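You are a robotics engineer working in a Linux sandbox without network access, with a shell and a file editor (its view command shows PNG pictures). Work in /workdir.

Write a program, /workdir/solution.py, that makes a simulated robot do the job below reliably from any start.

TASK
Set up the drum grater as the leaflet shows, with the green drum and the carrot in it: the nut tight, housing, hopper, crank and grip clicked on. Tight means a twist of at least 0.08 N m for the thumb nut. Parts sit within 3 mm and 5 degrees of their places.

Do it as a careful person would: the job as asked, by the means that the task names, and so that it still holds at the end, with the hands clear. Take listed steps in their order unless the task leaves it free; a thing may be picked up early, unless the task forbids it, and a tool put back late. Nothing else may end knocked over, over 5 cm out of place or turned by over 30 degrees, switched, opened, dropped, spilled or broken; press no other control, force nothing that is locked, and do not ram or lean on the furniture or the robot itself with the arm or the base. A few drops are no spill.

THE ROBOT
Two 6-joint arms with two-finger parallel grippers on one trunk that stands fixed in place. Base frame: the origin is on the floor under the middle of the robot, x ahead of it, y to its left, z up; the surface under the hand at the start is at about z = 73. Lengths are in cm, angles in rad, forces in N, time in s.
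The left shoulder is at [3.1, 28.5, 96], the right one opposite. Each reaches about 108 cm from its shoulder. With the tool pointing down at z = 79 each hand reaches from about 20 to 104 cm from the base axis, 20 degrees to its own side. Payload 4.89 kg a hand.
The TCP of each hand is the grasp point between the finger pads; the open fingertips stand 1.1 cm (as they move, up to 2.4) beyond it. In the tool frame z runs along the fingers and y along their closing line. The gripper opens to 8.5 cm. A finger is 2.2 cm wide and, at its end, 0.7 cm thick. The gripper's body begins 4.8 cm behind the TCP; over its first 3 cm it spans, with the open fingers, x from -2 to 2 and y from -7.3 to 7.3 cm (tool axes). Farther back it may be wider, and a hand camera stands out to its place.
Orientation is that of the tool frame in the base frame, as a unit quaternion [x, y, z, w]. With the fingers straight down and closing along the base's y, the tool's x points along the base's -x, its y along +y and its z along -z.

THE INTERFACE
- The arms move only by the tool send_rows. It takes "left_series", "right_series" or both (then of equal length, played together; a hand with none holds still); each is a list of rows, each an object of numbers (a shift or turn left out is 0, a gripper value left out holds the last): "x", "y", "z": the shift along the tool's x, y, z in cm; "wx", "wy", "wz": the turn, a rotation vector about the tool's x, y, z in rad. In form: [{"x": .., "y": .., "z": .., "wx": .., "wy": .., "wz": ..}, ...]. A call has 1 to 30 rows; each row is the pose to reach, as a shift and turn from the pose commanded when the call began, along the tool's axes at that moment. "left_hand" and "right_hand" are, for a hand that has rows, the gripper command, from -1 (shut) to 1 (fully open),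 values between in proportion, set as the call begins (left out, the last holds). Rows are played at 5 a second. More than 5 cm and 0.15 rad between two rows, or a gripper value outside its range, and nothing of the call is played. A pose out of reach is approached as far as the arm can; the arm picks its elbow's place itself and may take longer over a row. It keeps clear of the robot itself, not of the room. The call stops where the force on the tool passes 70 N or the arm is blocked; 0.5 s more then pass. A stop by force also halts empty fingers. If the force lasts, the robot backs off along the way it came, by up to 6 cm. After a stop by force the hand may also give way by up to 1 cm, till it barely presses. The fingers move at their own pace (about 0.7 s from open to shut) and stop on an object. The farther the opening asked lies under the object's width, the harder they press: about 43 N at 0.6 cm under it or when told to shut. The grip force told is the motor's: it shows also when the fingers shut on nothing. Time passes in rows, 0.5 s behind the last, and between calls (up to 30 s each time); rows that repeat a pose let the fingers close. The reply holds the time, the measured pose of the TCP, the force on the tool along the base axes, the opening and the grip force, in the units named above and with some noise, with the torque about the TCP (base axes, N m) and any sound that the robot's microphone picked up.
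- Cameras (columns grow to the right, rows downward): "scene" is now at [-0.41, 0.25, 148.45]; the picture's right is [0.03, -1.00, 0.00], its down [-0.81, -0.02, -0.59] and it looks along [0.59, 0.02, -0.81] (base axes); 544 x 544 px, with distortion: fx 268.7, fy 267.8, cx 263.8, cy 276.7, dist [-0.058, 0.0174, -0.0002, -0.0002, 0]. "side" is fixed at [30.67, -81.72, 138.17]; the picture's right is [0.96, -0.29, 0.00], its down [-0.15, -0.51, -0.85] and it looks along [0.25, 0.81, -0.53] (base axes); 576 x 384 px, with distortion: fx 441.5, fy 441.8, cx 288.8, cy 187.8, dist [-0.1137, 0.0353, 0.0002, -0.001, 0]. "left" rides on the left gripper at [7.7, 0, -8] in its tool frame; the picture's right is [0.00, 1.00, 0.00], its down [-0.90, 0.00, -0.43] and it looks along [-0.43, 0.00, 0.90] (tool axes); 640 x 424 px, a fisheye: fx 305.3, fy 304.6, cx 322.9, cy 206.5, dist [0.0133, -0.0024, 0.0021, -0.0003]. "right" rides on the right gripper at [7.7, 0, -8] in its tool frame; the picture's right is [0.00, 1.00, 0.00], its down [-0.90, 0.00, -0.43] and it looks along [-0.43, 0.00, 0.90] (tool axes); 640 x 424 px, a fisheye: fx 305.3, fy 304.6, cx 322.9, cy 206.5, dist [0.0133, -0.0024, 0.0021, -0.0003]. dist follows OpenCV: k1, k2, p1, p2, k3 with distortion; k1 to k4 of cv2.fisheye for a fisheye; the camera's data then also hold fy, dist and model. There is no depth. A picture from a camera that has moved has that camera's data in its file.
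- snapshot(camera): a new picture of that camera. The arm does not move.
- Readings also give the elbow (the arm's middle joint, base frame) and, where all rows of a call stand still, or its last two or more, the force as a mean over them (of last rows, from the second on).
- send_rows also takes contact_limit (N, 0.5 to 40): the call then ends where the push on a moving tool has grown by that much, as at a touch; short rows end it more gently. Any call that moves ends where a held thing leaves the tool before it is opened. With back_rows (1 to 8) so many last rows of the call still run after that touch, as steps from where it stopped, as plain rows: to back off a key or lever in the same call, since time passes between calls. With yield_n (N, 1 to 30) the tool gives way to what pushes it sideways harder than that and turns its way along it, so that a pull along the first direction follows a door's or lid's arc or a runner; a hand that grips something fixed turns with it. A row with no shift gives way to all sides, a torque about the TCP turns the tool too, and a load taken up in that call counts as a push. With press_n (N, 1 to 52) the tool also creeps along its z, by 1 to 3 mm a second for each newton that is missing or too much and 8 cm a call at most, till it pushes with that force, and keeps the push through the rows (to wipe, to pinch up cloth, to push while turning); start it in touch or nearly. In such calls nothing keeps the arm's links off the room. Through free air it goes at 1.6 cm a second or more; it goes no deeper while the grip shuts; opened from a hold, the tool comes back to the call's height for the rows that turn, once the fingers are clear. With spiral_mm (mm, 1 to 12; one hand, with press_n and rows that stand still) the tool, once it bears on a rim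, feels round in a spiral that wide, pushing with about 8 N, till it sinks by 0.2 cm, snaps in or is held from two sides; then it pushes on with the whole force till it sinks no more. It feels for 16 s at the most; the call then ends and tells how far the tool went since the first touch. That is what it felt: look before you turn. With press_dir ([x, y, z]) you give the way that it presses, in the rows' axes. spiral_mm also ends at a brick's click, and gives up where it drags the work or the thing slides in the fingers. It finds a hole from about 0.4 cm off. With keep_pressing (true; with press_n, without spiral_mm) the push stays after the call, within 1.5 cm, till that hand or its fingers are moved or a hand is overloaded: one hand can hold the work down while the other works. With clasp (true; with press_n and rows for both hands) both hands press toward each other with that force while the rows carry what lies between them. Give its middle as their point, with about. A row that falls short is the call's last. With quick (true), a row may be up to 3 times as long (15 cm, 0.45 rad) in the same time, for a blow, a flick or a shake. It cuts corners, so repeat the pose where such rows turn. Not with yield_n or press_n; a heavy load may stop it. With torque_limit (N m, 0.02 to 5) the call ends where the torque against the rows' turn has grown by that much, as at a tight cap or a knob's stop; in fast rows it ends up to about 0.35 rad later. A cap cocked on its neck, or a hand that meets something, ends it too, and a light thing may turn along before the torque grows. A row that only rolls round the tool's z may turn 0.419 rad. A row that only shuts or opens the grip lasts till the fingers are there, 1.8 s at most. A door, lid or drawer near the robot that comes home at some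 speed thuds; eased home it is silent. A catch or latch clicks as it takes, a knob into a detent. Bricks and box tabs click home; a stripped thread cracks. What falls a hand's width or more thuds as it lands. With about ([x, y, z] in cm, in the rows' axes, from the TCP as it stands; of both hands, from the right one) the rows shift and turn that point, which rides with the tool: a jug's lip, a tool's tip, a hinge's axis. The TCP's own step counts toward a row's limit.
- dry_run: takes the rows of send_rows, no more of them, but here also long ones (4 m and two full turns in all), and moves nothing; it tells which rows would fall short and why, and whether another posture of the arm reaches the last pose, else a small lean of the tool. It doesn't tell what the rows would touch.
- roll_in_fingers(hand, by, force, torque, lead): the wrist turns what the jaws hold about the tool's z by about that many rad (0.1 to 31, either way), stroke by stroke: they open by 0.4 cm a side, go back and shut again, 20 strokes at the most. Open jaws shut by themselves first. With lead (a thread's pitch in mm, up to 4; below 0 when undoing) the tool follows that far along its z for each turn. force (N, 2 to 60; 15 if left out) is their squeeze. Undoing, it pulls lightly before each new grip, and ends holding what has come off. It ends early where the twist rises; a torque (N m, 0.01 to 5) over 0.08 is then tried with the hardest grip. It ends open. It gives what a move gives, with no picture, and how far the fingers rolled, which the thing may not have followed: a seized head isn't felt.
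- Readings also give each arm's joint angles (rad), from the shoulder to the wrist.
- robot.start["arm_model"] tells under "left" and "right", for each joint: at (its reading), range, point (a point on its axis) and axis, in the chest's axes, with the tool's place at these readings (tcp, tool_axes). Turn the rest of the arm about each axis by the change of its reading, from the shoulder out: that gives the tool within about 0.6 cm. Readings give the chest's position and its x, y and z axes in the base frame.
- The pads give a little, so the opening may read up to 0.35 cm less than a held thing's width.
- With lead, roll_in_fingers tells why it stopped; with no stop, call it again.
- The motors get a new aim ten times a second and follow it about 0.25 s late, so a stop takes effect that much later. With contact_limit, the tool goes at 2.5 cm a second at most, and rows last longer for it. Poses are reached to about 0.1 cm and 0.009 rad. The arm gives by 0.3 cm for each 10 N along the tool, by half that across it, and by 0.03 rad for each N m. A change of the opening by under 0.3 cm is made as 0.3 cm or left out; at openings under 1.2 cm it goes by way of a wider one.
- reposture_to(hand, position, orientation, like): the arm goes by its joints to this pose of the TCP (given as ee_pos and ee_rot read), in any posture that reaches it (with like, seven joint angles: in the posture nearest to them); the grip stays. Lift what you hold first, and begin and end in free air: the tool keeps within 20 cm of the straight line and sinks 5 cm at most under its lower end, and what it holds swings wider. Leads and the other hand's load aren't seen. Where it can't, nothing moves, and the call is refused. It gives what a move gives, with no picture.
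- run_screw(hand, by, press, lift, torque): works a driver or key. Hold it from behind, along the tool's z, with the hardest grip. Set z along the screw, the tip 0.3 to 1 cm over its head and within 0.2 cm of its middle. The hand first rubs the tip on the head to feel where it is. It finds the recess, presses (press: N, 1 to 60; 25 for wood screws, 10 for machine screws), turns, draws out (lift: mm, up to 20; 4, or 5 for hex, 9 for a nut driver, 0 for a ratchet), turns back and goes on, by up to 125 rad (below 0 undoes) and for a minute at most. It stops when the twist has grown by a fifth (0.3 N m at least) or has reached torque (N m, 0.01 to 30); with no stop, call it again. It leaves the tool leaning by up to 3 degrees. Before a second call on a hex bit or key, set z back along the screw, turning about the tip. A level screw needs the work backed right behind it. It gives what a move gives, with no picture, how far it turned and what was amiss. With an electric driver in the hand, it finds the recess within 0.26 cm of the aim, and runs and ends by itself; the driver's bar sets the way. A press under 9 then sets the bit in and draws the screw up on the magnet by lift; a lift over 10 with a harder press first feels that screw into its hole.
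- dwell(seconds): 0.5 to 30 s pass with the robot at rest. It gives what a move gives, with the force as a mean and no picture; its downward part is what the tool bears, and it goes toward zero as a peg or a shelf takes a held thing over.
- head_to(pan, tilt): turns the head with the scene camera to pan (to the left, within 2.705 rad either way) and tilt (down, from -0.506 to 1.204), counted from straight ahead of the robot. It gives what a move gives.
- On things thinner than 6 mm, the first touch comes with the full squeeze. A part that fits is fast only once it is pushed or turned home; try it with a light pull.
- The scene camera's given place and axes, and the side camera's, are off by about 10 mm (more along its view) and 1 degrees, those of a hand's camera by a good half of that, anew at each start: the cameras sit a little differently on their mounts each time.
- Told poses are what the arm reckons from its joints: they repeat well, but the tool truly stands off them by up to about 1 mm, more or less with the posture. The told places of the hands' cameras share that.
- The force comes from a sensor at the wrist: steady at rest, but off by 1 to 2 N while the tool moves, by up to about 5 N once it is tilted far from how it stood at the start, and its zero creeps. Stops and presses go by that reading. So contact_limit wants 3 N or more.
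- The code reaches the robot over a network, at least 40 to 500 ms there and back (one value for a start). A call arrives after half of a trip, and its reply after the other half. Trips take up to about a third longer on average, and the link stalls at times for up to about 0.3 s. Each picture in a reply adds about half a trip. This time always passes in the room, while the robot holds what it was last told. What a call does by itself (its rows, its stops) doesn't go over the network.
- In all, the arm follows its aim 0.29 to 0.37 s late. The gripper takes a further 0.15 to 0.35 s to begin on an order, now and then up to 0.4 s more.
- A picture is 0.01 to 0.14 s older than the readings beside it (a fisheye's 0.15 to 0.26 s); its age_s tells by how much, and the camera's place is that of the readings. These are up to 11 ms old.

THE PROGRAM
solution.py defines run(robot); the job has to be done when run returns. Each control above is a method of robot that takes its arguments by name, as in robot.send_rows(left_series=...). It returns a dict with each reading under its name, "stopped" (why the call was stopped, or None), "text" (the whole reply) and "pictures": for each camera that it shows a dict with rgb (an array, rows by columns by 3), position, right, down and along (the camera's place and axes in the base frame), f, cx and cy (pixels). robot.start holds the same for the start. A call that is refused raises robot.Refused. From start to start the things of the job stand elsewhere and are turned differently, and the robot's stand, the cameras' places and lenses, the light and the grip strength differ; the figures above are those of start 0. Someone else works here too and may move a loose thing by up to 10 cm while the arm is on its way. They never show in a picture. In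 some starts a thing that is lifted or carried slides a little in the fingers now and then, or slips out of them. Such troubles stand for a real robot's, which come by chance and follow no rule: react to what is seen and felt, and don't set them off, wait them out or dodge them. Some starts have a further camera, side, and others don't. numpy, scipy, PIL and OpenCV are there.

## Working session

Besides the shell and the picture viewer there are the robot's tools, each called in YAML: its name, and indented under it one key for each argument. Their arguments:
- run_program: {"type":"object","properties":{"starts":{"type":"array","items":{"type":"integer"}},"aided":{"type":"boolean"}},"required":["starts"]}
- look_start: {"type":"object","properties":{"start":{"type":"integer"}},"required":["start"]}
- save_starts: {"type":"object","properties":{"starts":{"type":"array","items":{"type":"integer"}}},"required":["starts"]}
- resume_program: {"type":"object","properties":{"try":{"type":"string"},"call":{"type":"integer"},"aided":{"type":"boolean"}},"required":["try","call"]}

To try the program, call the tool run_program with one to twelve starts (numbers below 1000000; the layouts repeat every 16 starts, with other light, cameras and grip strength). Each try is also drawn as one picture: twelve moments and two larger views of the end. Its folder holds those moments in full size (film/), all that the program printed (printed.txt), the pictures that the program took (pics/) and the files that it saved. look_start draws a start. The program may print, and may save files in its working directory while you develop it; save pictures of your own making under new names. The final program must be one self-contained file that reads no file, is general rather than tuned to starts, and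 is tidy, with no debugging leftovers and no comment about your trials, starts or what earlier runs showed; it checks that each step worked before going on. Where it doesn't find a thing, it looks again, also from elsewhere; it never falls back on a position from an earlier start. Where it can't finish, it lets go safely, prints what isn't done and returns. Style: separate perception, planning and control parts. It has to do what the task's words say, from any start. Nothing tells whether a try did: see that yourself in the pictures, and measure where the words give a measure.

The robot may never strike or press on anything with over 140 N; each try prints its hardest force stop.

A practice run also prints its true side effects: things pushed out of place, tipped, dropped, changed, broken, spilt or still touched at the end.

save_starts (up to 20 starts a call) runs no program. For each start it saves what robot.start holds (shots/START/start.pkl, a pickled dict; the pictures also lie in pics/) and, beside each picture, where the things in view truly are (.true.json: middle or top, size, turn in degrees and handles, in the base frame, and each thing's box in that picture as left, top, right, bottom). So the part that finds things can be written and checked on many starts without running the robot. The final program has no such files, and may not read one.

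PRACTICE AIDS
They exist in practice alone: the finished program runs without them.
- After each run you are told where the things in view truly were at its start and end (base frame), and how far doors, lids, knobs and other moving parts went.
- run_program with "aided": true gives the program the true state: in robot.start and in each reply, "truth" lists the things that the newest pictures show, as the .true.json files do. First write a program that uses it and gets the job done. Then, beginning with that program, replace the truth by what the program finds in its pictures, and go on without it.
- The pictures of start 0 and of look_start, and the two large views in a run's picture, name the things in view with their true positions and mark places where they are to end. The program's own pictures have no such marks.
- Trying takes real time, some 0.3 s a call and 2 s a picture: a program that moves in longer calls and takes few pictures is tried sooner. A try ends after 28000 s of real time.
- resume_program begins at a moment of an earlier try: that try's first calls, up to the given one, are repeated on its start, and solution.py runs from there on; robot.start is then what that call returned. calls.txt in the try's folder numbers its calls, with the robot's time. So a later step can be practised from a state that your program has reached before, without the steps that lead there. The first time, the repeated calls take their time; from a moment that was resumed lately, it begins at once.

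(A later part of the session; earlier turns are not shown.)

```bash
cd /workdir; cat src/70_survey.py; ls runs/029_start44; cat runs/029_start44/*.txt | tail -5 | cut -c1-300
```

```text
PLAY = {   # how far a fitted part may be off its seat: along its axes, and about them
    'housing': (0.05, 0.004),
    'drum': ((0.06, 0.06, 0.04), (0.01, 0.01, 0.1)),
    'crank': ((0.04, 0.04, 0.08), (0.008, 0.008, 0.2)),
}


class Scout:
    """Moves the cameras and tells the world what they find."""

    def __init__(self, body):
        self.body, self.world = body, body.world
        self.views = []
        self.last_seen = {}   # by name, near which point a part got lost
        self.unconfirmed = {}   # by name, where a search has found a part that has not yet been seen from nearby
        self.refuted = {name: [] for name in SEATS}
        self.vain_searches = dict.fromkeys(SEATS, 0)
        self.sides = {name: itertools.cycle((0, 30 * DEG, -30 * DEG)) for name in SEATS}   # whence to examine a part next
        self.gripped = {}   # by hand, how its part lay in the fingers when they shut or when it last slid
        self.usual_fit = {}   # by hand, how good a fit its own camera gives of that

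    def look(self, hand, point, distance, heading, slant):
        """A picture of a point from about this side and this far, or None if the camera cannot get there."""
        world = self.world
        wishes = sorted(itertools.product((0, 12, -12, 25, -25, 45, -45, 70, -70), (0, 8, -8, 16, 26), (0, 3, 7, 12), (0, 40, -40, 90, -90)),
                        key=lambda w: abs(w[0]) / 25 + abs(w[1]) / 10 + w[2] / 4 + abs(w[3]) / 50)
        tools = np.array([camera_at(point, slanted(heading + h * DEG, slant + s * DEG), distance + d, r * DEG) for h, s, d, r in wishes])
        q = world.arms[hand].solve(tools)
        space = Space(world, hand)
        usable = [i for i in np.nonzero(strain(q) < 0.9)[0][:250]]
        tries = 0
        for i in usable:
            if tries < 4 and space.clearance(q[i], world.gaps[hand], world.held[hand])[0] > 1.5:
                tries += 1
                try:
                    self.body.travel(hand, tools[i])
                except Setback as setback:
                    if str(setback) != 'no free path':
                        raise
                    continue
                return self.body.picture(hand)
        return None

    def heading_from(self, hand, point):
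        arm = self.world.arms[hand]
        x, y, _ = point - arm.base * arm.mirror
        return np.arctan2(y, x)

    def find_stand(self):
        """Finds the stand from afar."""
        body, world = self.body, self.world
        for hand in HANDS:
            body.park(hand)
        views = []
        for x, y in ((62, 10), (75, 22), (50, 25), (68, -5)):
            for hand, side in zip(HANDS, (1, -1)):
                point = np.array([x, y * side, world.level])
                views += filter(None, [self.look(hand, point, 40, -0.8 * side, 28 * DEG)])
            fit, T = locate_stand(views, world.level)
            if fit > (0.65 if len(views) <= 2 else SURE):
                break
        else:
            raise Setback('the stand is not to be seen')
        world.board = world.poses['stand'] = T
        for view in views:
            view.balance(board_points(world.board))
        self.views = views

    def survey(self):
        """Pictures of the whole work place, and close ones of the stand, which set the cameras' mounts right."""
        body, world = self.body, self.world
        for name, (_, along) in BYSTANDERS.items():
            world.poses['unexplored:' + name] = world.stand @ shift(along, 32, -BOARD_THICK)
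        ahead = np.arctan2(world.stand[1, 1], world.stand[0, 1])
        close = []
        for hand, side in zip(HANDS, (-1, 1)):
            body.park(other(hand))
            for x, y in ((31, -13), (31, 10), (10, 12), (10, -14)):
                point = carry(world.stand, np.array([x * side - 2.0, y, 0]))
                heading = (ahead + self.heading_from(hand, point)) / 2
                self.views += filter(None, [self.look(hand, point, 27, heading, 20 * DEG)])
            point = carry(world.stand, np.array([-3.0, 0, 3]))
            for around, slant, distance in ((-45, 35, 20), (15, 12, 21), (75, 42, 19)):
                close += filter(None, [self.look(hand, point, distance, ahead + side * around * DEG, slant * DEG)])
        self.views += close
        stand = refine(SHAPES['stand'], world.stand, self.views[:2] + close, ROUGH, UPRIGHT, calibrate=True)
        world.board = world.poses['stand'] = refine(SHAPES['stand'], stand, self.views, FINE, UPRIGHT, calibrate=True)
        world.level = world.board[2, 3]

    def find_bystander(self, name):
        """Finds the leaflet or the pot. Till then the arms keep out of its whole side of the table."""
        world, zone = self.world, self.world.poses['unexplored:' + name]
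        fit, T = locate_bystander(name, zone, self.views)
        if fit < LIKELY:
            point = carry(zone, np.array([0, -12.0, 5]))
            hand = self.free_hand(point)
            views = [self.look(hand, point, 40, self.heading_from(hand, point) + side * 20 * DEG, 50 * DEG) for side in (-1, 1)]
            fit, T = locate_bystander(name, zone, list(filter(None, views)) + self.views)
        if fit > LIKELY - 0.1:
            del world.poses['unexplored:' + name]
            world.poses[name] = T

    def take_stock(self):
        """Finds the things behind the board and all loose parts."""
        world = self.world
        for name in BYSTANDERS:
            self.find_bystander(name)
        for name in LOOSE_PARTS:
            fit, T = locate(world, name, self.views, work_spots(world))
            if fit > LIKELY:
                world.poses[name] = T
                if name in RESTING_ON:
                    world.poses[name.split()[-1] + ' rack:' + name] = rack_under(world, name)

    def lose(self, name):
        """Notes that a part is not where it was thought to be."""
        T = self.world.poses.pop(name)
        if name in self.unconfirmed:
            self.refuted[name].append(self.unconfirmed.pop(name))
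        else:
            self.last_seen[name] = carry(T, SHAPES[name].centre)

    def hunt(self, name):
        """Searches for a part in new pictures: near where it was last, then everywhere."""
        world, seat, vain = self.world, SEATS[name], self.vain_searches[name]
        if vain > 2:
            raise Setback(f'the {name} is lost')
        rounds = [[carry(world.board, np.array([x, y, 0.0])) for x in xs for y in ys]
                  for xs, ys in (((-33, -12, 8, 29), (-13, 11)), ((-45, -22, -2, 18, 38), (-20, 16)))]
        if name in self.last_seen:
            rounds.insert(0, [self.last_seen[name] + np.array([x, y, 0]) for x, y in ((-5, 6), (-5, -6), (6, 0))])
        near_seat = np.linalg.norm(self.last_seen.get(name, np.inf) - seat.home(world)[:3, 3]) < 12
        in_seat = [shift(-seat.way(world) * d) @ seat.home(world) for d in np.linspace(0, seat.lead + seat.drop, 4)]
        if near_seat:
            views = self.look_at_seat(name, 20 * DEG)
            self.measure_base(name, views)
            fit, T = settle(name, in_seat, views, world.blockers(name))[0]
            if fit > LIKELY and seat.begun(world, T):
                world.poses[name] = T
                return
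        for n, points in enumerate(rounds):
            views = []
            for point in points:
                hand = self.free_hand(point)
                point = np.array([*point[:2], world.level])
                heading = self.heading_from(hand, point) + 0.5 * (n % 2) - 0.5 * vain
                views += filter(None, [self.look(hand, point, 27, heading, (15 + 10 * vain) * DEG)])
            fit, T = locate(world, name, views, work_spots(world, points, 20), guesses=in_seat, refuted=self.refuted[name])
            if fit > SURE or fit > LIKELY and (n or vain):
                world.poses[name] = T
                if not seat.begun(world, T):
                    self.unconfirmed[name] = T
                return
        self.vain_searches[name], self.refuted[name] = vain + 1, []
        raise Setback(f'the {name} is not to be seen')

    def free_hand(self, point):
        """The free hand nearest to a point; the other one makes way."""
        hand = min((h for h in HANDS if not self.world.busy(h)), key=lambda h: point[1] * self.world.arms[h].mirror[1])
        self.body.park(other(hand))
        return hand

    def examine(self, hand, name):
        """Measures a loose part from nearby, each time from other sides; gives the pictures."""
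        world, shape = self.world, SHAPES[name]
        T = world.poses[name]
        middle = carry(T, shape.centre)
        heading = self.heading_from(hand, middle) + next(self.sides[name])
        self.body.park(other(hand))
        views = [self.look(hand, middle, 15 + 0.6 * shape.radius, heading + side * 50 * DEG, 32 * DEG) for side in (-1, 1)]
        views = [view for view in views if view]
        if not views:
            raise Setback(f'no camera gets near the {name}')
        fit, found = locate(world, name, views, [middle[:2]], 3.0, [T, T @ turn(X * np.pi, shape.centre)])
        if fit < LIKELY:
            self.lose(name)
            raise Setback(f'the {name} was moved')
        self.unconfirmed.pop(name, None)
        found = min(ends_swapped(name, found), key=lambda P: angle_between(P[:3, 2], T[:3, 2]))
        world.poses[name] = measure_lying(world, name, found, views)
        return views

    def review(self, name, views):
        """Looks whether the loose parts round one of them are still in their places; tells whether any was moved."""
        world, moved = self.world, False
        for neighbour in LOOSE_PARTS:
            T = world.poses.get(neighbour)
            if T is None or neighbour == name or neighbour in world.fitted or apart(T, world.poses[name])[0] > 20:
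                continue
            centre = SHAPES[neighbour].centre
            if best_views(views, carry(T, centre), 1) and settle(neighbour, [T], views, world.blockers(neighbour))[0][0] < 0.25:
                fit, found = locate(world, neighbour, views, work_spots(world, [T[:3, 3]], 14))
                if fit > SURE and len(best_views(views, carry(found, centre), 2)) == 2:
                    world.poses[neighbour], moved = found, True
        return moved

    def confirm(self, name, views):
        """Checks by the last of some views that a loose part is still in its place, and measures it by all."""
        world, shape = self.world, SHAPES[name]
        T = world.poses[name]
        blockers = in_the_way(world.blockers(name), views, carry(T, shape.centre), shape.radius)
        seen = refine(shape, T, views[-1:], FINE, stiffness(0.1, 0.02), blockers)
        if quality(shape, seen, views[-1:], blockers) < 0.3 or not alike(name, T, seen, 0.35, 8 * DEG):
            raise Setback(f'the {name} was moved')
        world.poses[name] = measure_lying(world, name, T, views)

    def fit_held(self, hand, views, start, shifts, turns):
        """(quality, pose) of a held part near a pose, within spreads across, along the closing line, and along the sight."""
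        world = self.world
        name, tool = world.held[hand][0], self.body.tool(hand)
        blockers = in_the_way(world.blockers(name), views, tool[:3, 3], SHAPES[name].radius)
        if len(views) > 1:
            blockers.append((gripper_shape(round(world.gaps[hand], 1)), tool))
        pads = carry(tool, Z * 1.5)
        prior = stiffness(shifts, turns, axes(pads - views[0].camera[:3, 3], tool[:3, 0]))
        T = refine(SHAPES[name], start, views, COARSE, prior, blockers, pivot=carry(inverse(start), pads))
        return quality(SHAPES[name], T, views, blockers), T

    def fit_unslid(self, hand, views):
        return self.fit_held(hand, views, self.body.tool(hand) @ self.gripped[hand],
                             (0.08, 0.05, 0.025 * len(views)), (0.008, 0.015, 0.012))

    def fit_slid(self, hand, views):
        tool, name = self.body.tool(hand), self.world.held[hand][0]
        guesses = [tool @ self.gripped[hand]] + slid_candidates(name, tool, self.gripped[hand], self.world.gaps[hand], views)
        return max((self.fit_held(hand, views, T, (0.4, 0.1, 0.4), (0.05, 0.3, 0.05)) for T in guesses), key=lambda r: r[0])

    def follow_held(self, hand, views):
        """Measures how the part lies in the fingers; tells whether that is still about as it was."""
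        name, tool = self.world.held[hand][0], self.body.tool(hand)
        expected = tool @ self.gripped[hand]
        fit, T = self.fit_unslid(hand, views)
        if fit < self.usual_fit[hand] - 0.1 or not alike(name, expected, T, 0.2, 3 * DEG):
            best = self.fit_slid(hand, views)
            fit, T = best if best[0] > fit + 0.08 else (fit, T)
        self.world.held[hand] = name, inverse(tool) @ T
        return fit > 0.3 and alike(name, expected, T, 0.45, 6 * DEG)

    def find_held(self, hand):
        """Finds out with both hands' cameras how a part lies in the fingers; tells whether it was seen there."""
        body, world = self.body, self.world
        name = world.held[hand][0]
        body.park(other(hand))
        tools = showing_poses(world, hand)
        q = world.arms[hand].solve(tools)
        body.travel(hand, tools[np.nanargmin(strain(q) + 0.2 * np.abs(q - world.joints[hand]).sum(axis=1))], margin=2.4)
        middle = carry(world.where(name), SHAPES[name].centre)
        views = list(filter(None, [self.look(other(hand), middle, 16 + SHAPES[name].radius, FACING[other(hand)], 65 * DEG)]))
        views.insert(0, body.picture(hand))
        unslid, slid = self.fit_unslid(hand, views), self.fit_slid(hand, views)
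        fit, T = slid if slid[0] > unslid[0] + 0.03 else unslid
        self.gripped[hand] = inverse(body.tool(hand)) @ T
        self.usual_fit[hand] = self.fit_unslid(hand, views[:1])[0]
        world.held[hand] = name, self.gripped[hand]
        return fit > LIKELY

    def measure_stand(self, views):
        """Measures the stand anew, which a push may have shifted; gives the quality of the fit."""
        world = self.world
        shape = SHAPES['stand with housing' if 'housing' in world.fitted else 'stand']
        blockers = in_the_way(world.blockers('stand', 'housing') if 'housing' in world.fitted else world.blockers('stand'),
                              views, carry(world.stand, shape.centre), shape.radius)
        T = refine(shape, world.stand, views, COARSE, stiffness((0.15, 0.15, 0.08), (0.001, 0.001, 0.008)), blockers)
        fit = quality(shape, T, views, blockers)
        if fit < LIKELY + 0.05 and not any(world.held.values()):
            found = relocate_stand(world, shape, views, [] if len(world.fitted) > 1 else blockers)
            fit, T = found if found[0] > max(LIKELY, fit + 0.1) else (fit, T)
        world.move('stand', T)
        return fit

    def check_stand(self):
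        """Looks whether the stand is still in its place."""
        point = carry(self.world.stand, np.array([-3.0, 0, 3]))
        hand = self.free_hand(point)
        views = [self.look(hand, point, 28, self.heading_from(hand, point) + side * 30 * DEG, 35 * DEG) for side in (-1, 1)]
        if any(views):
            self.measure_stand([view for view in views if view])

    def measure_fitted(self, name, views, shifts, turns, shortfalls=(0,)):
        """Measures a part that lies within some spreads of its seat, however rolled; gives the quality of the fit."""
        world, shape = self.world, SHAPES[name]
        T, expected, way = world.poses[name], seated_pose(world, name), SEATS[name].way(world)
        blockers = in_the_way(world.blockers(name), views, carry(T, shape.centre), shape.radius)
        fits = [refine(shape, shift(-short * way) @ T, views, COARSE, stiffness(shifts, turns, T[:3, :3]), blockers, expected,
                       pivot=shape.centre * Z) for short in shortfalls]
        fit, T = max(((quality(shape, T, views, blockers) - 0.1 * short, T) for T, short in zip(fits, shortfalls)), key=lambda r: r[0])
        if fit > 0.2:
            world.move(name, T)
        return fit

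    def measure_base(self, name, views):
        """Measures the parts that lead from the stand to a part's seat."""
        base = SEATS[name].base
        if base == 'stand':
            self.measure_stand(views)
        else:
            self.measure_base(base, views)
            self.measure_fitted(base, views, *PLAY[base])

    def look_at_seat(self, name, aside=0.0):
        """Pictures that show how far a part is in its seat."""
        world = self.world
        home = SEATS[name].home(world)
        middle = carry(home, Z * 6.0 if name == 'drum' else SHAPES[name].centre)
        ahead = np.arctan2(world.stand[1, 1], world.stand[0, 1]) + aside
        hand = 'left' if name == 'bowl' else 'right'
        self.body.park(other(hand))
        sides = ((0, 0), (90, 6)) if name == 'carrot' else ((-10, 45), (-70, 45)) if name == 'bowl' else ((10, 55), (70, 55))
        views = [self.look(hand, middle, 17, ahead + around * DEG, slant * DEG) for around, slant in sides]
        return [view for view in views if view]

    def measure_in_seat(self, name, views):
        """Measures a part that lies in its seat or a little short of it; gives the quality of the fit."""
        self.measure_base(name, views)
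        fit = self.measure_fitted(name, views, 0.3, (0.05, 0.05, 0.1), (0, 0.4, 0.8))
        return 1.5 * fit if name == 'drum' else fit   # the housing hides most of the drum

    def standing_proud(self, name, views):
        """Whether the views show a part short of its seat by the way that it goes as it clicks."""
        return self.measure_in_seat(name, views) < 0.3 or SEATS[name].miss(self.world, self.world.poses[name])[0] > 0.12

    def seated(self, name, views):
        """Whether the views show a part in its seat."""
        world = self.world
        fit = self.measure_in_seat(name, views)
        short, aside, tilt = SEATS[name].miss(world, world.poses[name])
        if fit < 0.2:
            self.lose(name)
        return fit > 0.3 and np.hypot(short, aside) < SEATS[name].play and tilt < 0.3 * SEATS[name].play
calls.txt
ck_bowl.pkl
ck_bush.pkl
ck_carrot.pkl
ck_crank.pkl
ck_drum.pkl
ck_end.pkl
ck_grip.pkl
ck_hopper.pkl
ck_housing.pkl
ck_nut.pkl
ck_pusher.pkl
film
film.png
log.txt
ov0.png
ov1.png
ov2.png
ov3.png
pics
printed.txt
raw.pkl
solution.py
 SEATED pusher True [-0.06  0.09  0.36]
  #462 t940  r14  F [-0.3 -0.7 -0.5] M [ 0.09 -0.03  0.01] gap 4.800 P    
The grater is set up.
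== end after call 462 real 1822 cpu 81
real 1826 cpu 84
```

```bash
cd /workdir; cat src/12_parts.py src/46_transfer.py | head -330
```

```text
RED, GREEN, YELLOW, ORANGE, BLACK, WOOD, PALE, CUT, ANY = range(9)


def block(a, b, bottom, top, colour, at=None):
    return Solid([(0, 0, bottom), (a, b, bottom), (a, b, top), (0, 0, top)], colour, at)


def sleeve(inner, outer, bottom, top, colour, at=None):
    return Solid([(*inner, bottom), (*outer, bottom), (*outer, top), (*inner, top), (*inner, bottom)], colour, at)


def drum_shape(colour):
    return Shape([
        sleeve((2.41,), (2.88,), 0, 1.2, colour),
        Solid([(0, 8.1), (2.5, 8.1), (2.5, 1.2), (2.59, 1.2), (2.59, 8.18), (0, 8.18)], ANY),
        Solid([(0, 8.18), (2.56, 8.18), (2.53, 8.7), (2.38, 8.8), (0.73, 8.8), (0.73, 10.6), (0, 10.6)], colour),
        block(0.5, 0.5, 10.6, 11.66, colour),
        Solid([(0, 11.66), (0.37, 11.66), (0.37, 12.68), (0.25, 12.8), (0, 12.8)], ANY, sides=16)], 0.25, 4)


def stand_shape():
    arc = np.linspace(0, np.pi / 2, 4)
    plate = ([(0, 0, 0.23)] + [(8.48 + 0.47 * np.sin(a), 4.99 + 0.47 * np.sin(a), 0.7 - 0.47 * np.cos(a)) for a in arc]
             + [(8.48 + 0.47 * np.cos(a), 4.99 + 0.47 * np.cos(a), 1.15 + 0.47 * np.sin(a)) for a in arc] + [(0, 0, 1.62)])
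    return Shape([
        Solid(plate, RED, shift(-4.48, 0, 0)),
        sleeve((3.3,), (3.65,), 1.62, 1.95, RED, shift(-7.48, 0, 0)),
        block(1.39, 1.29, 1.62, 6.97, RED),
        Solid([(0, 0, 6.97), (1.2, 0.79, 6.97), (1.2, 0.79, 8.58), (1.02, 0.61, 8.9), (0, 0, 8.9)], ANY)], 0.4)


ROUND = 24   # a turned part looks the same after any turn; this many of them are tried
SHAPES = {
    'stand': stand_shape(),
    'bowl': Shape([Solid([(0, 0), (3.09, 0), (3.67, 1.9), (4.5, 4.0), (4.22, 4.0), (2.79, 0.42), (0, 0.42)],
                         PALE, sides=48)], 0.4, ROUND),
    'housing': Shape([
        Solid([(2.7, -4.0), (3.02, -4.0), (3.02, 4.47), (1.24, 4.47), (1.24, 3.65), (2.7, 3.65), (2.7, -4.0)],
              RED, pose(axes(X, Y))),
        sleeve((1.7, 1.7), (1.98, 1.98), 2.15, 8.24, RED),
        sleeve((1.4, 0.98), (1.83, 1.4), -5.22, -2.7, RED, shift(0.48, 0, 0))], 0.3),
    'drum': drum_shape(GREEN),
    'spare drum': drum_shape(YELLOW),
    'bush': Shape([Solid([(0.79, 0), (1.15, 0), (1.15, 0.82), (1.59, 0.82), (1.59, 1.59), (0.79, 1.59), (0.79, 0)],
                         PALE)], 0.2, ROUND),
    'crank': Shape([
        sleeve((0.55, 0.55), (0.98, 0.98), 0, 1.19, PALE),
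        block(3.1, 0.49, 0, 0.7, PALE, shift(4.08, 0, 0)),
        Solid([(0, 0.7), (0.37, 0.7), (0.37, 2.58), (0.25, 2.78), (0, 2.78)], PALE, shift(6.4, 0, 0), 16)], 0.2),
    'nut': Shape([Solid([(0, 1.2), (0.4, 1.2), (0.4, 0), (1.36, 0), (1.42, 0.22), (1.42, 0.93), (1.3, 1.56),
                         (0, 1.75)], RED)], 0.2, ROUND),
    'grip': Shape([Solid([(0, 2.2), (0.45, 2.2), (0.54, 0), (0.83, 0), (1.03, 0.3), (1.02, 1.8), (1.1, 2.88),
                          (0.69, 3.52), (0, 3.52)], BLACK)], 0.2, ROUND),
    'hopper': Shape([Solid([(2.14, 2.14, 0), (2.34, 2.34, 0), (2.34, 2.34, 1.3), (2.9, 2.9, 3.57), (2.64, 2.64, 3.57),
                            (1.74, 1.74, 1.2), (2.14, 2.14, 1.2), (2.14, 2.14, 0)], PALE)], 0.3, 4),
    'carrot': Shape([Solid([(0, 0), (1.37, 0), (1.42, 0.28), (1.42, 3.3), (1.37, 3.58), (0, 3.58)],
                           [CUT, ORANGE, ORANGE, ORANGE, CUT])], 0.25, ROUND),
    'pusher': Shape([
        block(1.59, 1.59, 0, 6.1, WOOD),
        Solid([(0, 6.1), (0.8, 6.1), (0.8, 6.4), (1.25, 6.8), (1.31, 7.2), (1.32, 7.7), (1.18, 8.1), (0.76, 8.36),
               (0, 8.43)], WOOD, sides=24)], 0.3, 4),
    'drum rack': Shape([block(3.0, 0.45, 0, 2.5, WOOD, shift(0, y, 0)) for y in (2.7, 6.8)]),
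    'crank rack': Shape([block(4.2, 0.4, 0, 0.8, WOOD, shift(3.1, 0, 0))]),
    'pot': Shape([Solid([(0, 0), (13, 0), (13, 14), (16.3, 14), (16.3, 18), (13, 20), (3.7, 24.5), (0, 24.5)], ANY)], 1.5),
    'leaflet': Shape([block(21, 14.85, -0.1, 0.1, ANY, shift(0, 0, 0.6) @ turn(X * 60 * DEG) @ shift(0, 14.85, 0))], 1.0),
    'unexplored': Shape([block(25, 16, 0, 25, ANY)], 1.5),
}

# The things behind the board: the outline that each is known by, and how far along the board its side of the table is.
BYSTANDERS = {'leaflet': (SHAPES['leaflet'], -24),
              'pot': (Shape([Solid([(0, 0), (11.7, 0), (12.15, 0.6), (12.15, 18.6), (0, 18.6)], ANY, sides=64)], 0.8, ROUND), 48)}

HOUSING_ON_STAND = shift(-0.48, 0, 12.2)
SHAPES['stand with housing'] = Shape(SHAPES['stand'].solids + [s.moved(HOUSING_ON_STAND) for s in SHAPES['housing'].solids], 0.35)

# The directions in a part that can point upward while it lies at rest, the usual ones first.
RESTS = {
    'stand': [Z],
    'bowl': [Z, -Z],
    'housing': [unit([0, 1, -0.123]), unit([0, -1, -0.123]), X, -X, Z, -Z],
    'drum': [X, unit([1, 1, 0]), Z], 'spare drum': [X, Z],
    'bush': [Z, -Z, X],
    'crank': [Z, unit([-0.08, 1, 0]), unit([-0.08, -1, 0]), unit([0.27, 0, -1])],
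    'nut': [Z, -Z, X],
    'grip': [unit([1, 0, 0.03]), Z, -Z],
    'hopper': [Z, -Z, unit([1, 0, 0.155])],
    'carrot': [Z, X, -Z],
    'pusher': [Z, X],
}
RESTING_ON = {'drum': 1.1, 'spare drum': 1.1, 'crank': 0.8}   # how far their racks hold them off the board

BOARD_MIDDLE, BOARD_HALF, BOARD_THICK = np.array([-5.0, -4.5]), np.array([43.0, 18.0]), 1.2   # in the stand's frame
PLATE_MIDDLE, PLATE_HALF, PLATE_TOP = np.array([-4.48, 0]), np.array([8.95, 5.46]), 1.62
WIDEST = 8.5


def fingertip(gap):
    """How far the fingertips stand beyond the TCP at this opening."""
    return float(np.sqrt(5.715 ** 2 - (gap / 2 - 0.49) ** 2) - 3.27)


@functools.lru_cache(maxsize=None)
def gripper_boxes(gap):
    """The gripper at an opening, as boxes (pose, half sizes) in the tool frame; the pads come first."""
    half, tip = gap / 2, fingertip(gap)

    def box(x, y, z):
        return shift(np.mean([x, y, z], axis=1)), np.ptp([x, y, z], axis=1) / 2

    def link(width, thick, a, b):
        a, b = np.array([0, *a]), np.array([0, *b])
        return pose(axes(b - a, X), (a + b) / 2), np.array([width, thick, np.linalg.norm(b - a) / 2 + 0.6 * thick])

    knee = (5.4 + 0.31 * half, -5.8 - 0.56 * half)
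    finger = [box((-1.1, 1.1), (half, half + 0.75), (tip - 3.8, tip)),
              box((-0.95, 0.95), (half + 0.7, half + 1.35), (tip - 3.8, tip - 0.5)),
              link(1.95, 0.65, (1.27, -7.5), (half + 0.8, tip - 4.3)),
              link(1.4, 0.85, knee, (half + 2.3, tip - 4.5))]
    mirror = turn(Z * np.pi)
    return [b for T, size in finger for b in ((T, size), (mirror @ T, size))] + [
        box((-1.5, 1.5), (-2.3, 2.3), (-7.5, -4.7)),
        box((-1.9, 1.9), (-7.3, 7.3), (-9.7, -7.2)),
        box((-3.4, 3.4), (-3.4, 3.4), (-14, -9.7)),
        box((-5.7, -3), (-1.7, 1.7), (-11.6, -7.9)),
        box((3.5, 7), (-1, 1), (-12.4, -10)),
        box((6.3, 9.9), (-1.9, 1.9), (-11.4, -8))]


@functools.lru_cache(maxsize=None)
def gripper_shape(gap):
    return Shape([block(a, b, -c, c, ANY, T) for T, (a, b, c) in gripper_boxes(gap)], 3.0)


BOX_CORNERS = np.array(list(itertools.product((-1, 1), repeat=3)), float)


class Seat:
    """The place of a part: on which other part, where on it, and how it goes there.

    The part moves along its own z axis, in the given sense, and overlaps its base over the last 'lead' cm.
    It may have to click in, or be let go some cm above its place."""

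    def __init__(self, base, at, lead, sense=-1, clicks=False, drop=0.0, play=0.35, hands=HANDS):
        self.base, self.at, self.lead, self.sense = base, at, lead, sense
        self.clicks, self.drop, self.play, self.hands = clicks, drop, play, hands
        self.backed = base in ('drum', 'crank')   # the left hand has to steady the drum for it

    def home(self, world):
        base = world.where(self.base)
        if self.base == 'drum':
            base = nearest_twin('drum', base, SEATS['drum'].home(world))
        return base @ self.at

    def release(self, world):
        """The pose at which the fingers let the part go."""
        return self.home(world) @ shift(0, 0, self.drop)

    def way(self, world):
        return self.sense * self.home(world)[:3, 2]

    def miss(self, world, T):
        """How far a pose is from home: short of it along the way, to the side, and in tilt."""
        local = inverse(self.home(world)) @ T
        return -self.sense * local[2, 3], np.hypot(*local[:2, 3]), angle_between(local[:3, 2], Z)

    def begun(self, world, T):
        """Whether a part at this pose is at least partly in its seat."""
        if self.base not in world.fitted:
            return False
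        short, aside, tilt = self.miss(world, T)
        return -0.8 < short < self.lead + self.drop and aside < 0.7 and tilt < 15 * DEG


SEATS = {   # in the leaflet's order
    'bowl': Seat('stand', shift(-7.48, 0, PLATE_TOP), 0.5),
    'housing': Seat('stand', HOUSING_ON_STAND, 1.95, clicks=True),
    'drum': Seat('housing', pose(axes(X, -Z), (-5.2, 0, 0)), 11.6, sense=1, hands=('left',)),
    'bush': Seat('drum', shift(0, 0, 8.85), 3.95, play=0.85, hands=('right',)),
    'crank': Seat('drum', shift(0, 0, 10.6), 2.2, clicks=True, hands=('right',)),
    'nut': Seat('drum', shift(0, 0, 11.8), 1.0, hands=('right',)),
    'grip': Seat('crank', shift(6.4, 0, 0.75), 2.05, clicks=True, hands=('right',)),
    'hopper': Seat('housing', shift(0, 0, 7.04), 1.2, clicks=True),
    'carrot': Seat('housing', shift(0, 0, 2.6), 2.7, drop=5.4, play=0.7),
    'pusher': Seat('housing', shift(0, 0, 6.18), 4.45, play=0.7),
}
BACK_OFF = 5.0    # how far the open hand stands back before and after a hold
STANDOFF = 2.0    # how far a part stands before its base when it is lined up


def seated_pose(world, name):
    """The pose of a part exactly in its seat, turned there as it is now as far as the seat allows."""
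    home, T = SEATS[name].home(world), world.poses[name]
    return home @ turn(Z * roll_to(home, T)) if name in ('drum', 'crank') else nearest_twin(name, home, T)


def true_up(world):
    """Takes the fitted parts to lie exactly in their seats, so that plans do not hang on errors of measurement."""
    for name in world.fitted[1:]:
        world.move(name, seated_pose(world, name))


class Hold:
    """A grasp at one place: the tool's pose there, how wide the fingers may open, and the way that leads the part there."""

    def __init__(self, hand, grasp, tool, opening, part, way=-Z):
        self.hand, self.grasp, self.tool, self.opening, self.part, self.way = hand, grasp, tool, opening, part, way

    def moved_with(self, name, T):
        """The tool's pose for the same hold on the part at a slightly different pose."""
        return nearest_twin(name, T, self.part) @ inverse(self.part) @ self.tool


class Site:
    """All holds of one hand on a part at one pose, by grasp and by twin, with their costs.

    A hold's clearance is checked only when a plan asks for that hold."""

    def __init__(self, space, name, T, way=-Z, travel=4.0, grasps=None, slacks=(2.2, 1.4, 0.9), upright=0.7):
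        self.space, self.T, self.way, self.travel, self.slacks = space, T, way, travel, slacks
        self.grasps = grasps or grasps_of(name)
        self.tools = T @ twins(name) @ np.array([g.tool for g in self.grasps])[:, None]
        q = space.arm.solve(self.tools)
        cost = strain(q) + 0.04 * np.abs(q - space.world.joints[space.hand]).sum(axis=1)
        self.cost = cost.reshape(self.tools.shape[:2]) + upright * (1 + self.tools[..., 2, 2])
        for tools, grasp, cost in zip(self.tools, self.grasps, self.cost):
            lowest = (tools[:, 2, :3] @ gripper_corners(round(grasp.width, 1)).T).min(axis=1) + tools[:, 2, 3]
            cost[np.isnan(cost) | (tools[:, 2, 2] > 0.12) | (lowest < space.world.level - BOARD_THICK)] = np.inf
        for hand, tool in space.world.balked:
            near = np.linalg.norm(self.tools[..., :3, 3] - tool[:3, 3], axis=2) < BACK_OFF + 2
            self.cost += 1.5 * (hand == space.hand) * near * (np.sum(self.tools[..., :3, :3] * tool[:3, :3], axis=(2, 3)) > 2.85)
        self.openings = np.full(self.cost.shape, np.nan)

    def check(self, g):
        """Checks the cheapest hold with a grasp; tells whether that had been done before."""
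        if np.isnan(self.openings[g]).all():
            self.cost[g, self.space.fingers_blocked(self.tools[g], self.grasps[g].width)] = np.inf
        k = self.cost[g].argmin()
        if not np.isnan(self.openings[g, k]):
            return True
        if np.isinf(self.cost[g, k]):
            return False
        grasp, G = self.grasps[g], self.tools[g, k]
        drawn = [shift(-self.way * d) @ G for d in np.linspace(0, self.travel, 2 + int(self.travel / 3))]
        closed = self.space.along([drawn], grasp.width)[0][0]
        options = [(np.inf, 0.0)]
        for slack in self.slacks if closed > 0.05 else ():
            room = self.space.along([[G @ shift(0, 0, -d) for d in (0, BACK_OFF / 2, BACK_OFF)]], grasp.opening(slack))[0][0]
            if room > 0.05:
                options.append((0.4 * (self.slacks[0] - slack) + tightness(min(room, closed)), grasp.opening(slack)))
            if room >= min(0.6, closed):
                break
        extra, self.openings[g, k] = min(options)
        self.cost[g, k] += extra
        return False

    def hold(self, g):
        k = self.cost[g].argmin()
        return Hold(self.space.hand, self.grasps[g], self.tools[g, k], self.openings[g, k], self.T, self.way)

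    def holds(self):
        """(cost, hold) for the free holds, the cheapest first; of grasps that are much alike only the best."""
        extra = np.array([grasp.cost for grasp in self.grasps])
        while np.isfinite((self.cost.min(axis=1) + extra).min()):
            g = (self.cost.min(axis=1) + extra).argmin()
            if self.check(g):
                yield self.cost[g].min() + extra[g], self.hold(g)
                extra[[self.grasps[g].resembles(grasp) for grasp in self.grasps]] = np.inf

    def best(self):
        """The cheapest free hold, or None."""
        return next(self.holds(), (np.inf, None))[1]


def seat_site(space, name, grasps=None, at=None):
    """The holds that bring a part into its seat, or that take it at a pose in which it is there already."""
    seat, world = SEATS[name], space.world
    T, travel = (seat.release(world), seat.lead + STANDOFF) if at is None else (at, 0.0)
    site = Site(space, name, T, seat.way(world), travel, grasps, (1.6, 1.0, 0.5), 0.2)
    drawn_back = strain(space.arm.solve(shift(-site.way * (travel + 1.5)) @ site.tools))
    site.cost += np.nan_to_num(drawn_back, nan=3.0).reshape(site.cost.shape) / 2
    if name == 'nut':   # the farther the hand can turn it, the better
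        reach = np.isfinite(site.cost).mean(axis=1)
        site.cost += (np.array([2.0 * (g.tilt > 5) for g in site.grasps]) + 0.8 / (reach + 0.01) - 0.8)[:, None]
    if name == 'crank':   # it clicks on only under a push through its hub
        site.cost[[g.width < 1.5 for g in site.grasps]] = np.inf
    return site


def steadying_hold(world):
    """The left hand's hold on the drum in the housing."""
    world = copy.copy(world)
    world.held, world.joints = dict.fromkeys(HANDS), {hand: world.arms[hand].solve(PARKED[hand])[0] for hand in HANDS}
    return seat_site(Space(world, 'left', ['drum']), 'drum', at=SEATS['drum'].home(world)).best()


def seat_space(world, hand, name):
    """The room that a hand has at a part's seat, where the other one has made way or steadies the drum."""
    hold = SEATS[name].backed and not world.steadying and steadying_hold(world)
    if hold:
        world = world.posed(hold)
        world.steadying = True
    return Space(world, hand, [name], making_way=True)


def push_hold(world, name):
    """The best of pushes_on for a part in its seat, as a hold."""
    without, slacks = (['crank', 'grip'], (2.0, 1.5)) if name == 'grip' else ([name], (0.0,))
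    options = []
    for hand in HANDS:
        if not world.busy(hand):
            space = Space(world, hand, without, making_way=True)
            site = Site(space, name, seated_pose(world, name), travel=0.0, grasps=pushes_on(name), slacks=slacks, upright=0.2)
            site.cost[site.tools[..., 2, 0] < -0.1] += 1.0   # better with the camera on top
            options += itertools.islice(site.holds(), 1)
    return min(options, key=lambda option: option[0], default=(np.inf, None))[1]


def resting_poses(world, name, ups=None):
    """(cost, pose) for ways to set a part down, at the roomiest place on each third of the board."""
    shape, poses = SHAPES[name], []
    ups = ups or RESTS[name][:SAFE_RESTS.get(name, 3)]
    tree = cKDTree(np.concatenate([carry(T, thing.skin)[:, :2] for thing, T in world.things([name])]))
    spots = board_points(world.board)
    room = np.minimum(np.minimum(tree.query(spots[:, :2])[0], 1 - world.off_board(spots)), 10)
    merit = room - 0.05 * np.hypot(spots[:, 0] - 55, spots[:, 1])
    spots = [spots[third[merit[third].argmax()]] for third in np.array_split(np.arange(len(spots)), 3)]
    for spot, (rank, up) in itertools.product(spots, enumerate(ups)):
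        level = turn(swing(up, Z) if up[2] > -0.999 else X * np.pi)
```

View /workdir/runs/029_start44/film.png

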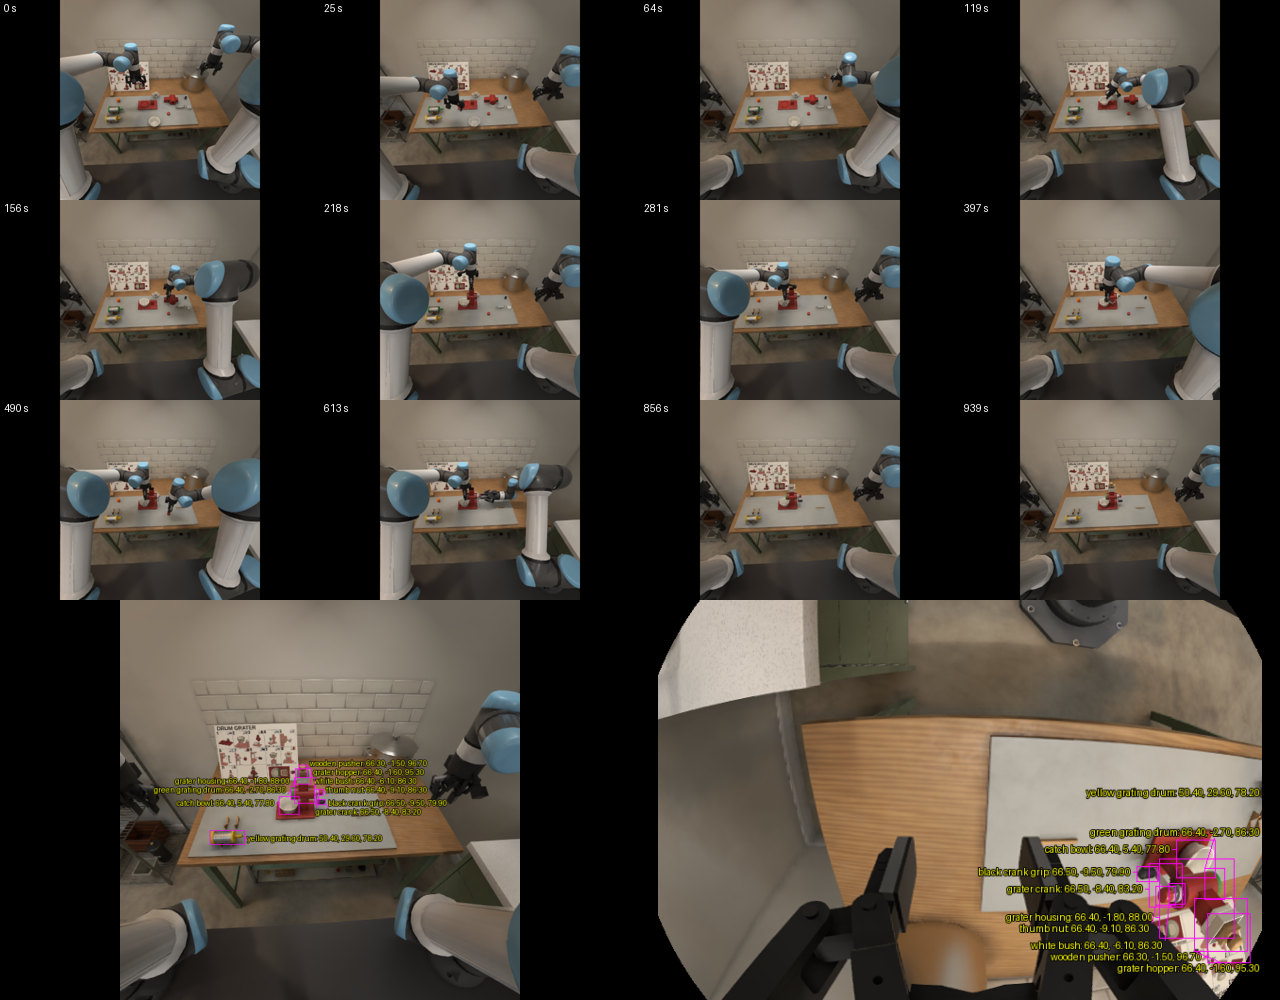

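```bash
cd /workdir; ls runs/029_start44/film runs/029_start44/pics | head -40; cat start0/pics/*.true.json 2>/dev/null | head -c 3000; ls shots | head -30
```

```text
runs/029_start44/film:
00_0s.png
01_25s.png
02_64s.png
03_119s.png
04_156s.png
05_218s.png
06_281s.png
07_397s.png
08_490s.png
09_613s.png
10_856s.png
11_939s.png

runs/029_start44/pics:
000_left.json
000_left.png
000_right.json
000_right.png
000_scene.json
000_scene.png
000_side.json
000_side.png
005_left.json
005_left.png
008_right.json
008_right.png
012_left.json
012_left.png
014_left.json
014_left.png
016_left.json
016_left.png
019_left.json
019_left.png
021_left.json
021_left.png
024_left.json
024_left.png
026_left.json
0
1
10
11
12
13
14
15
2
3
4
5
6
7
8
9
```

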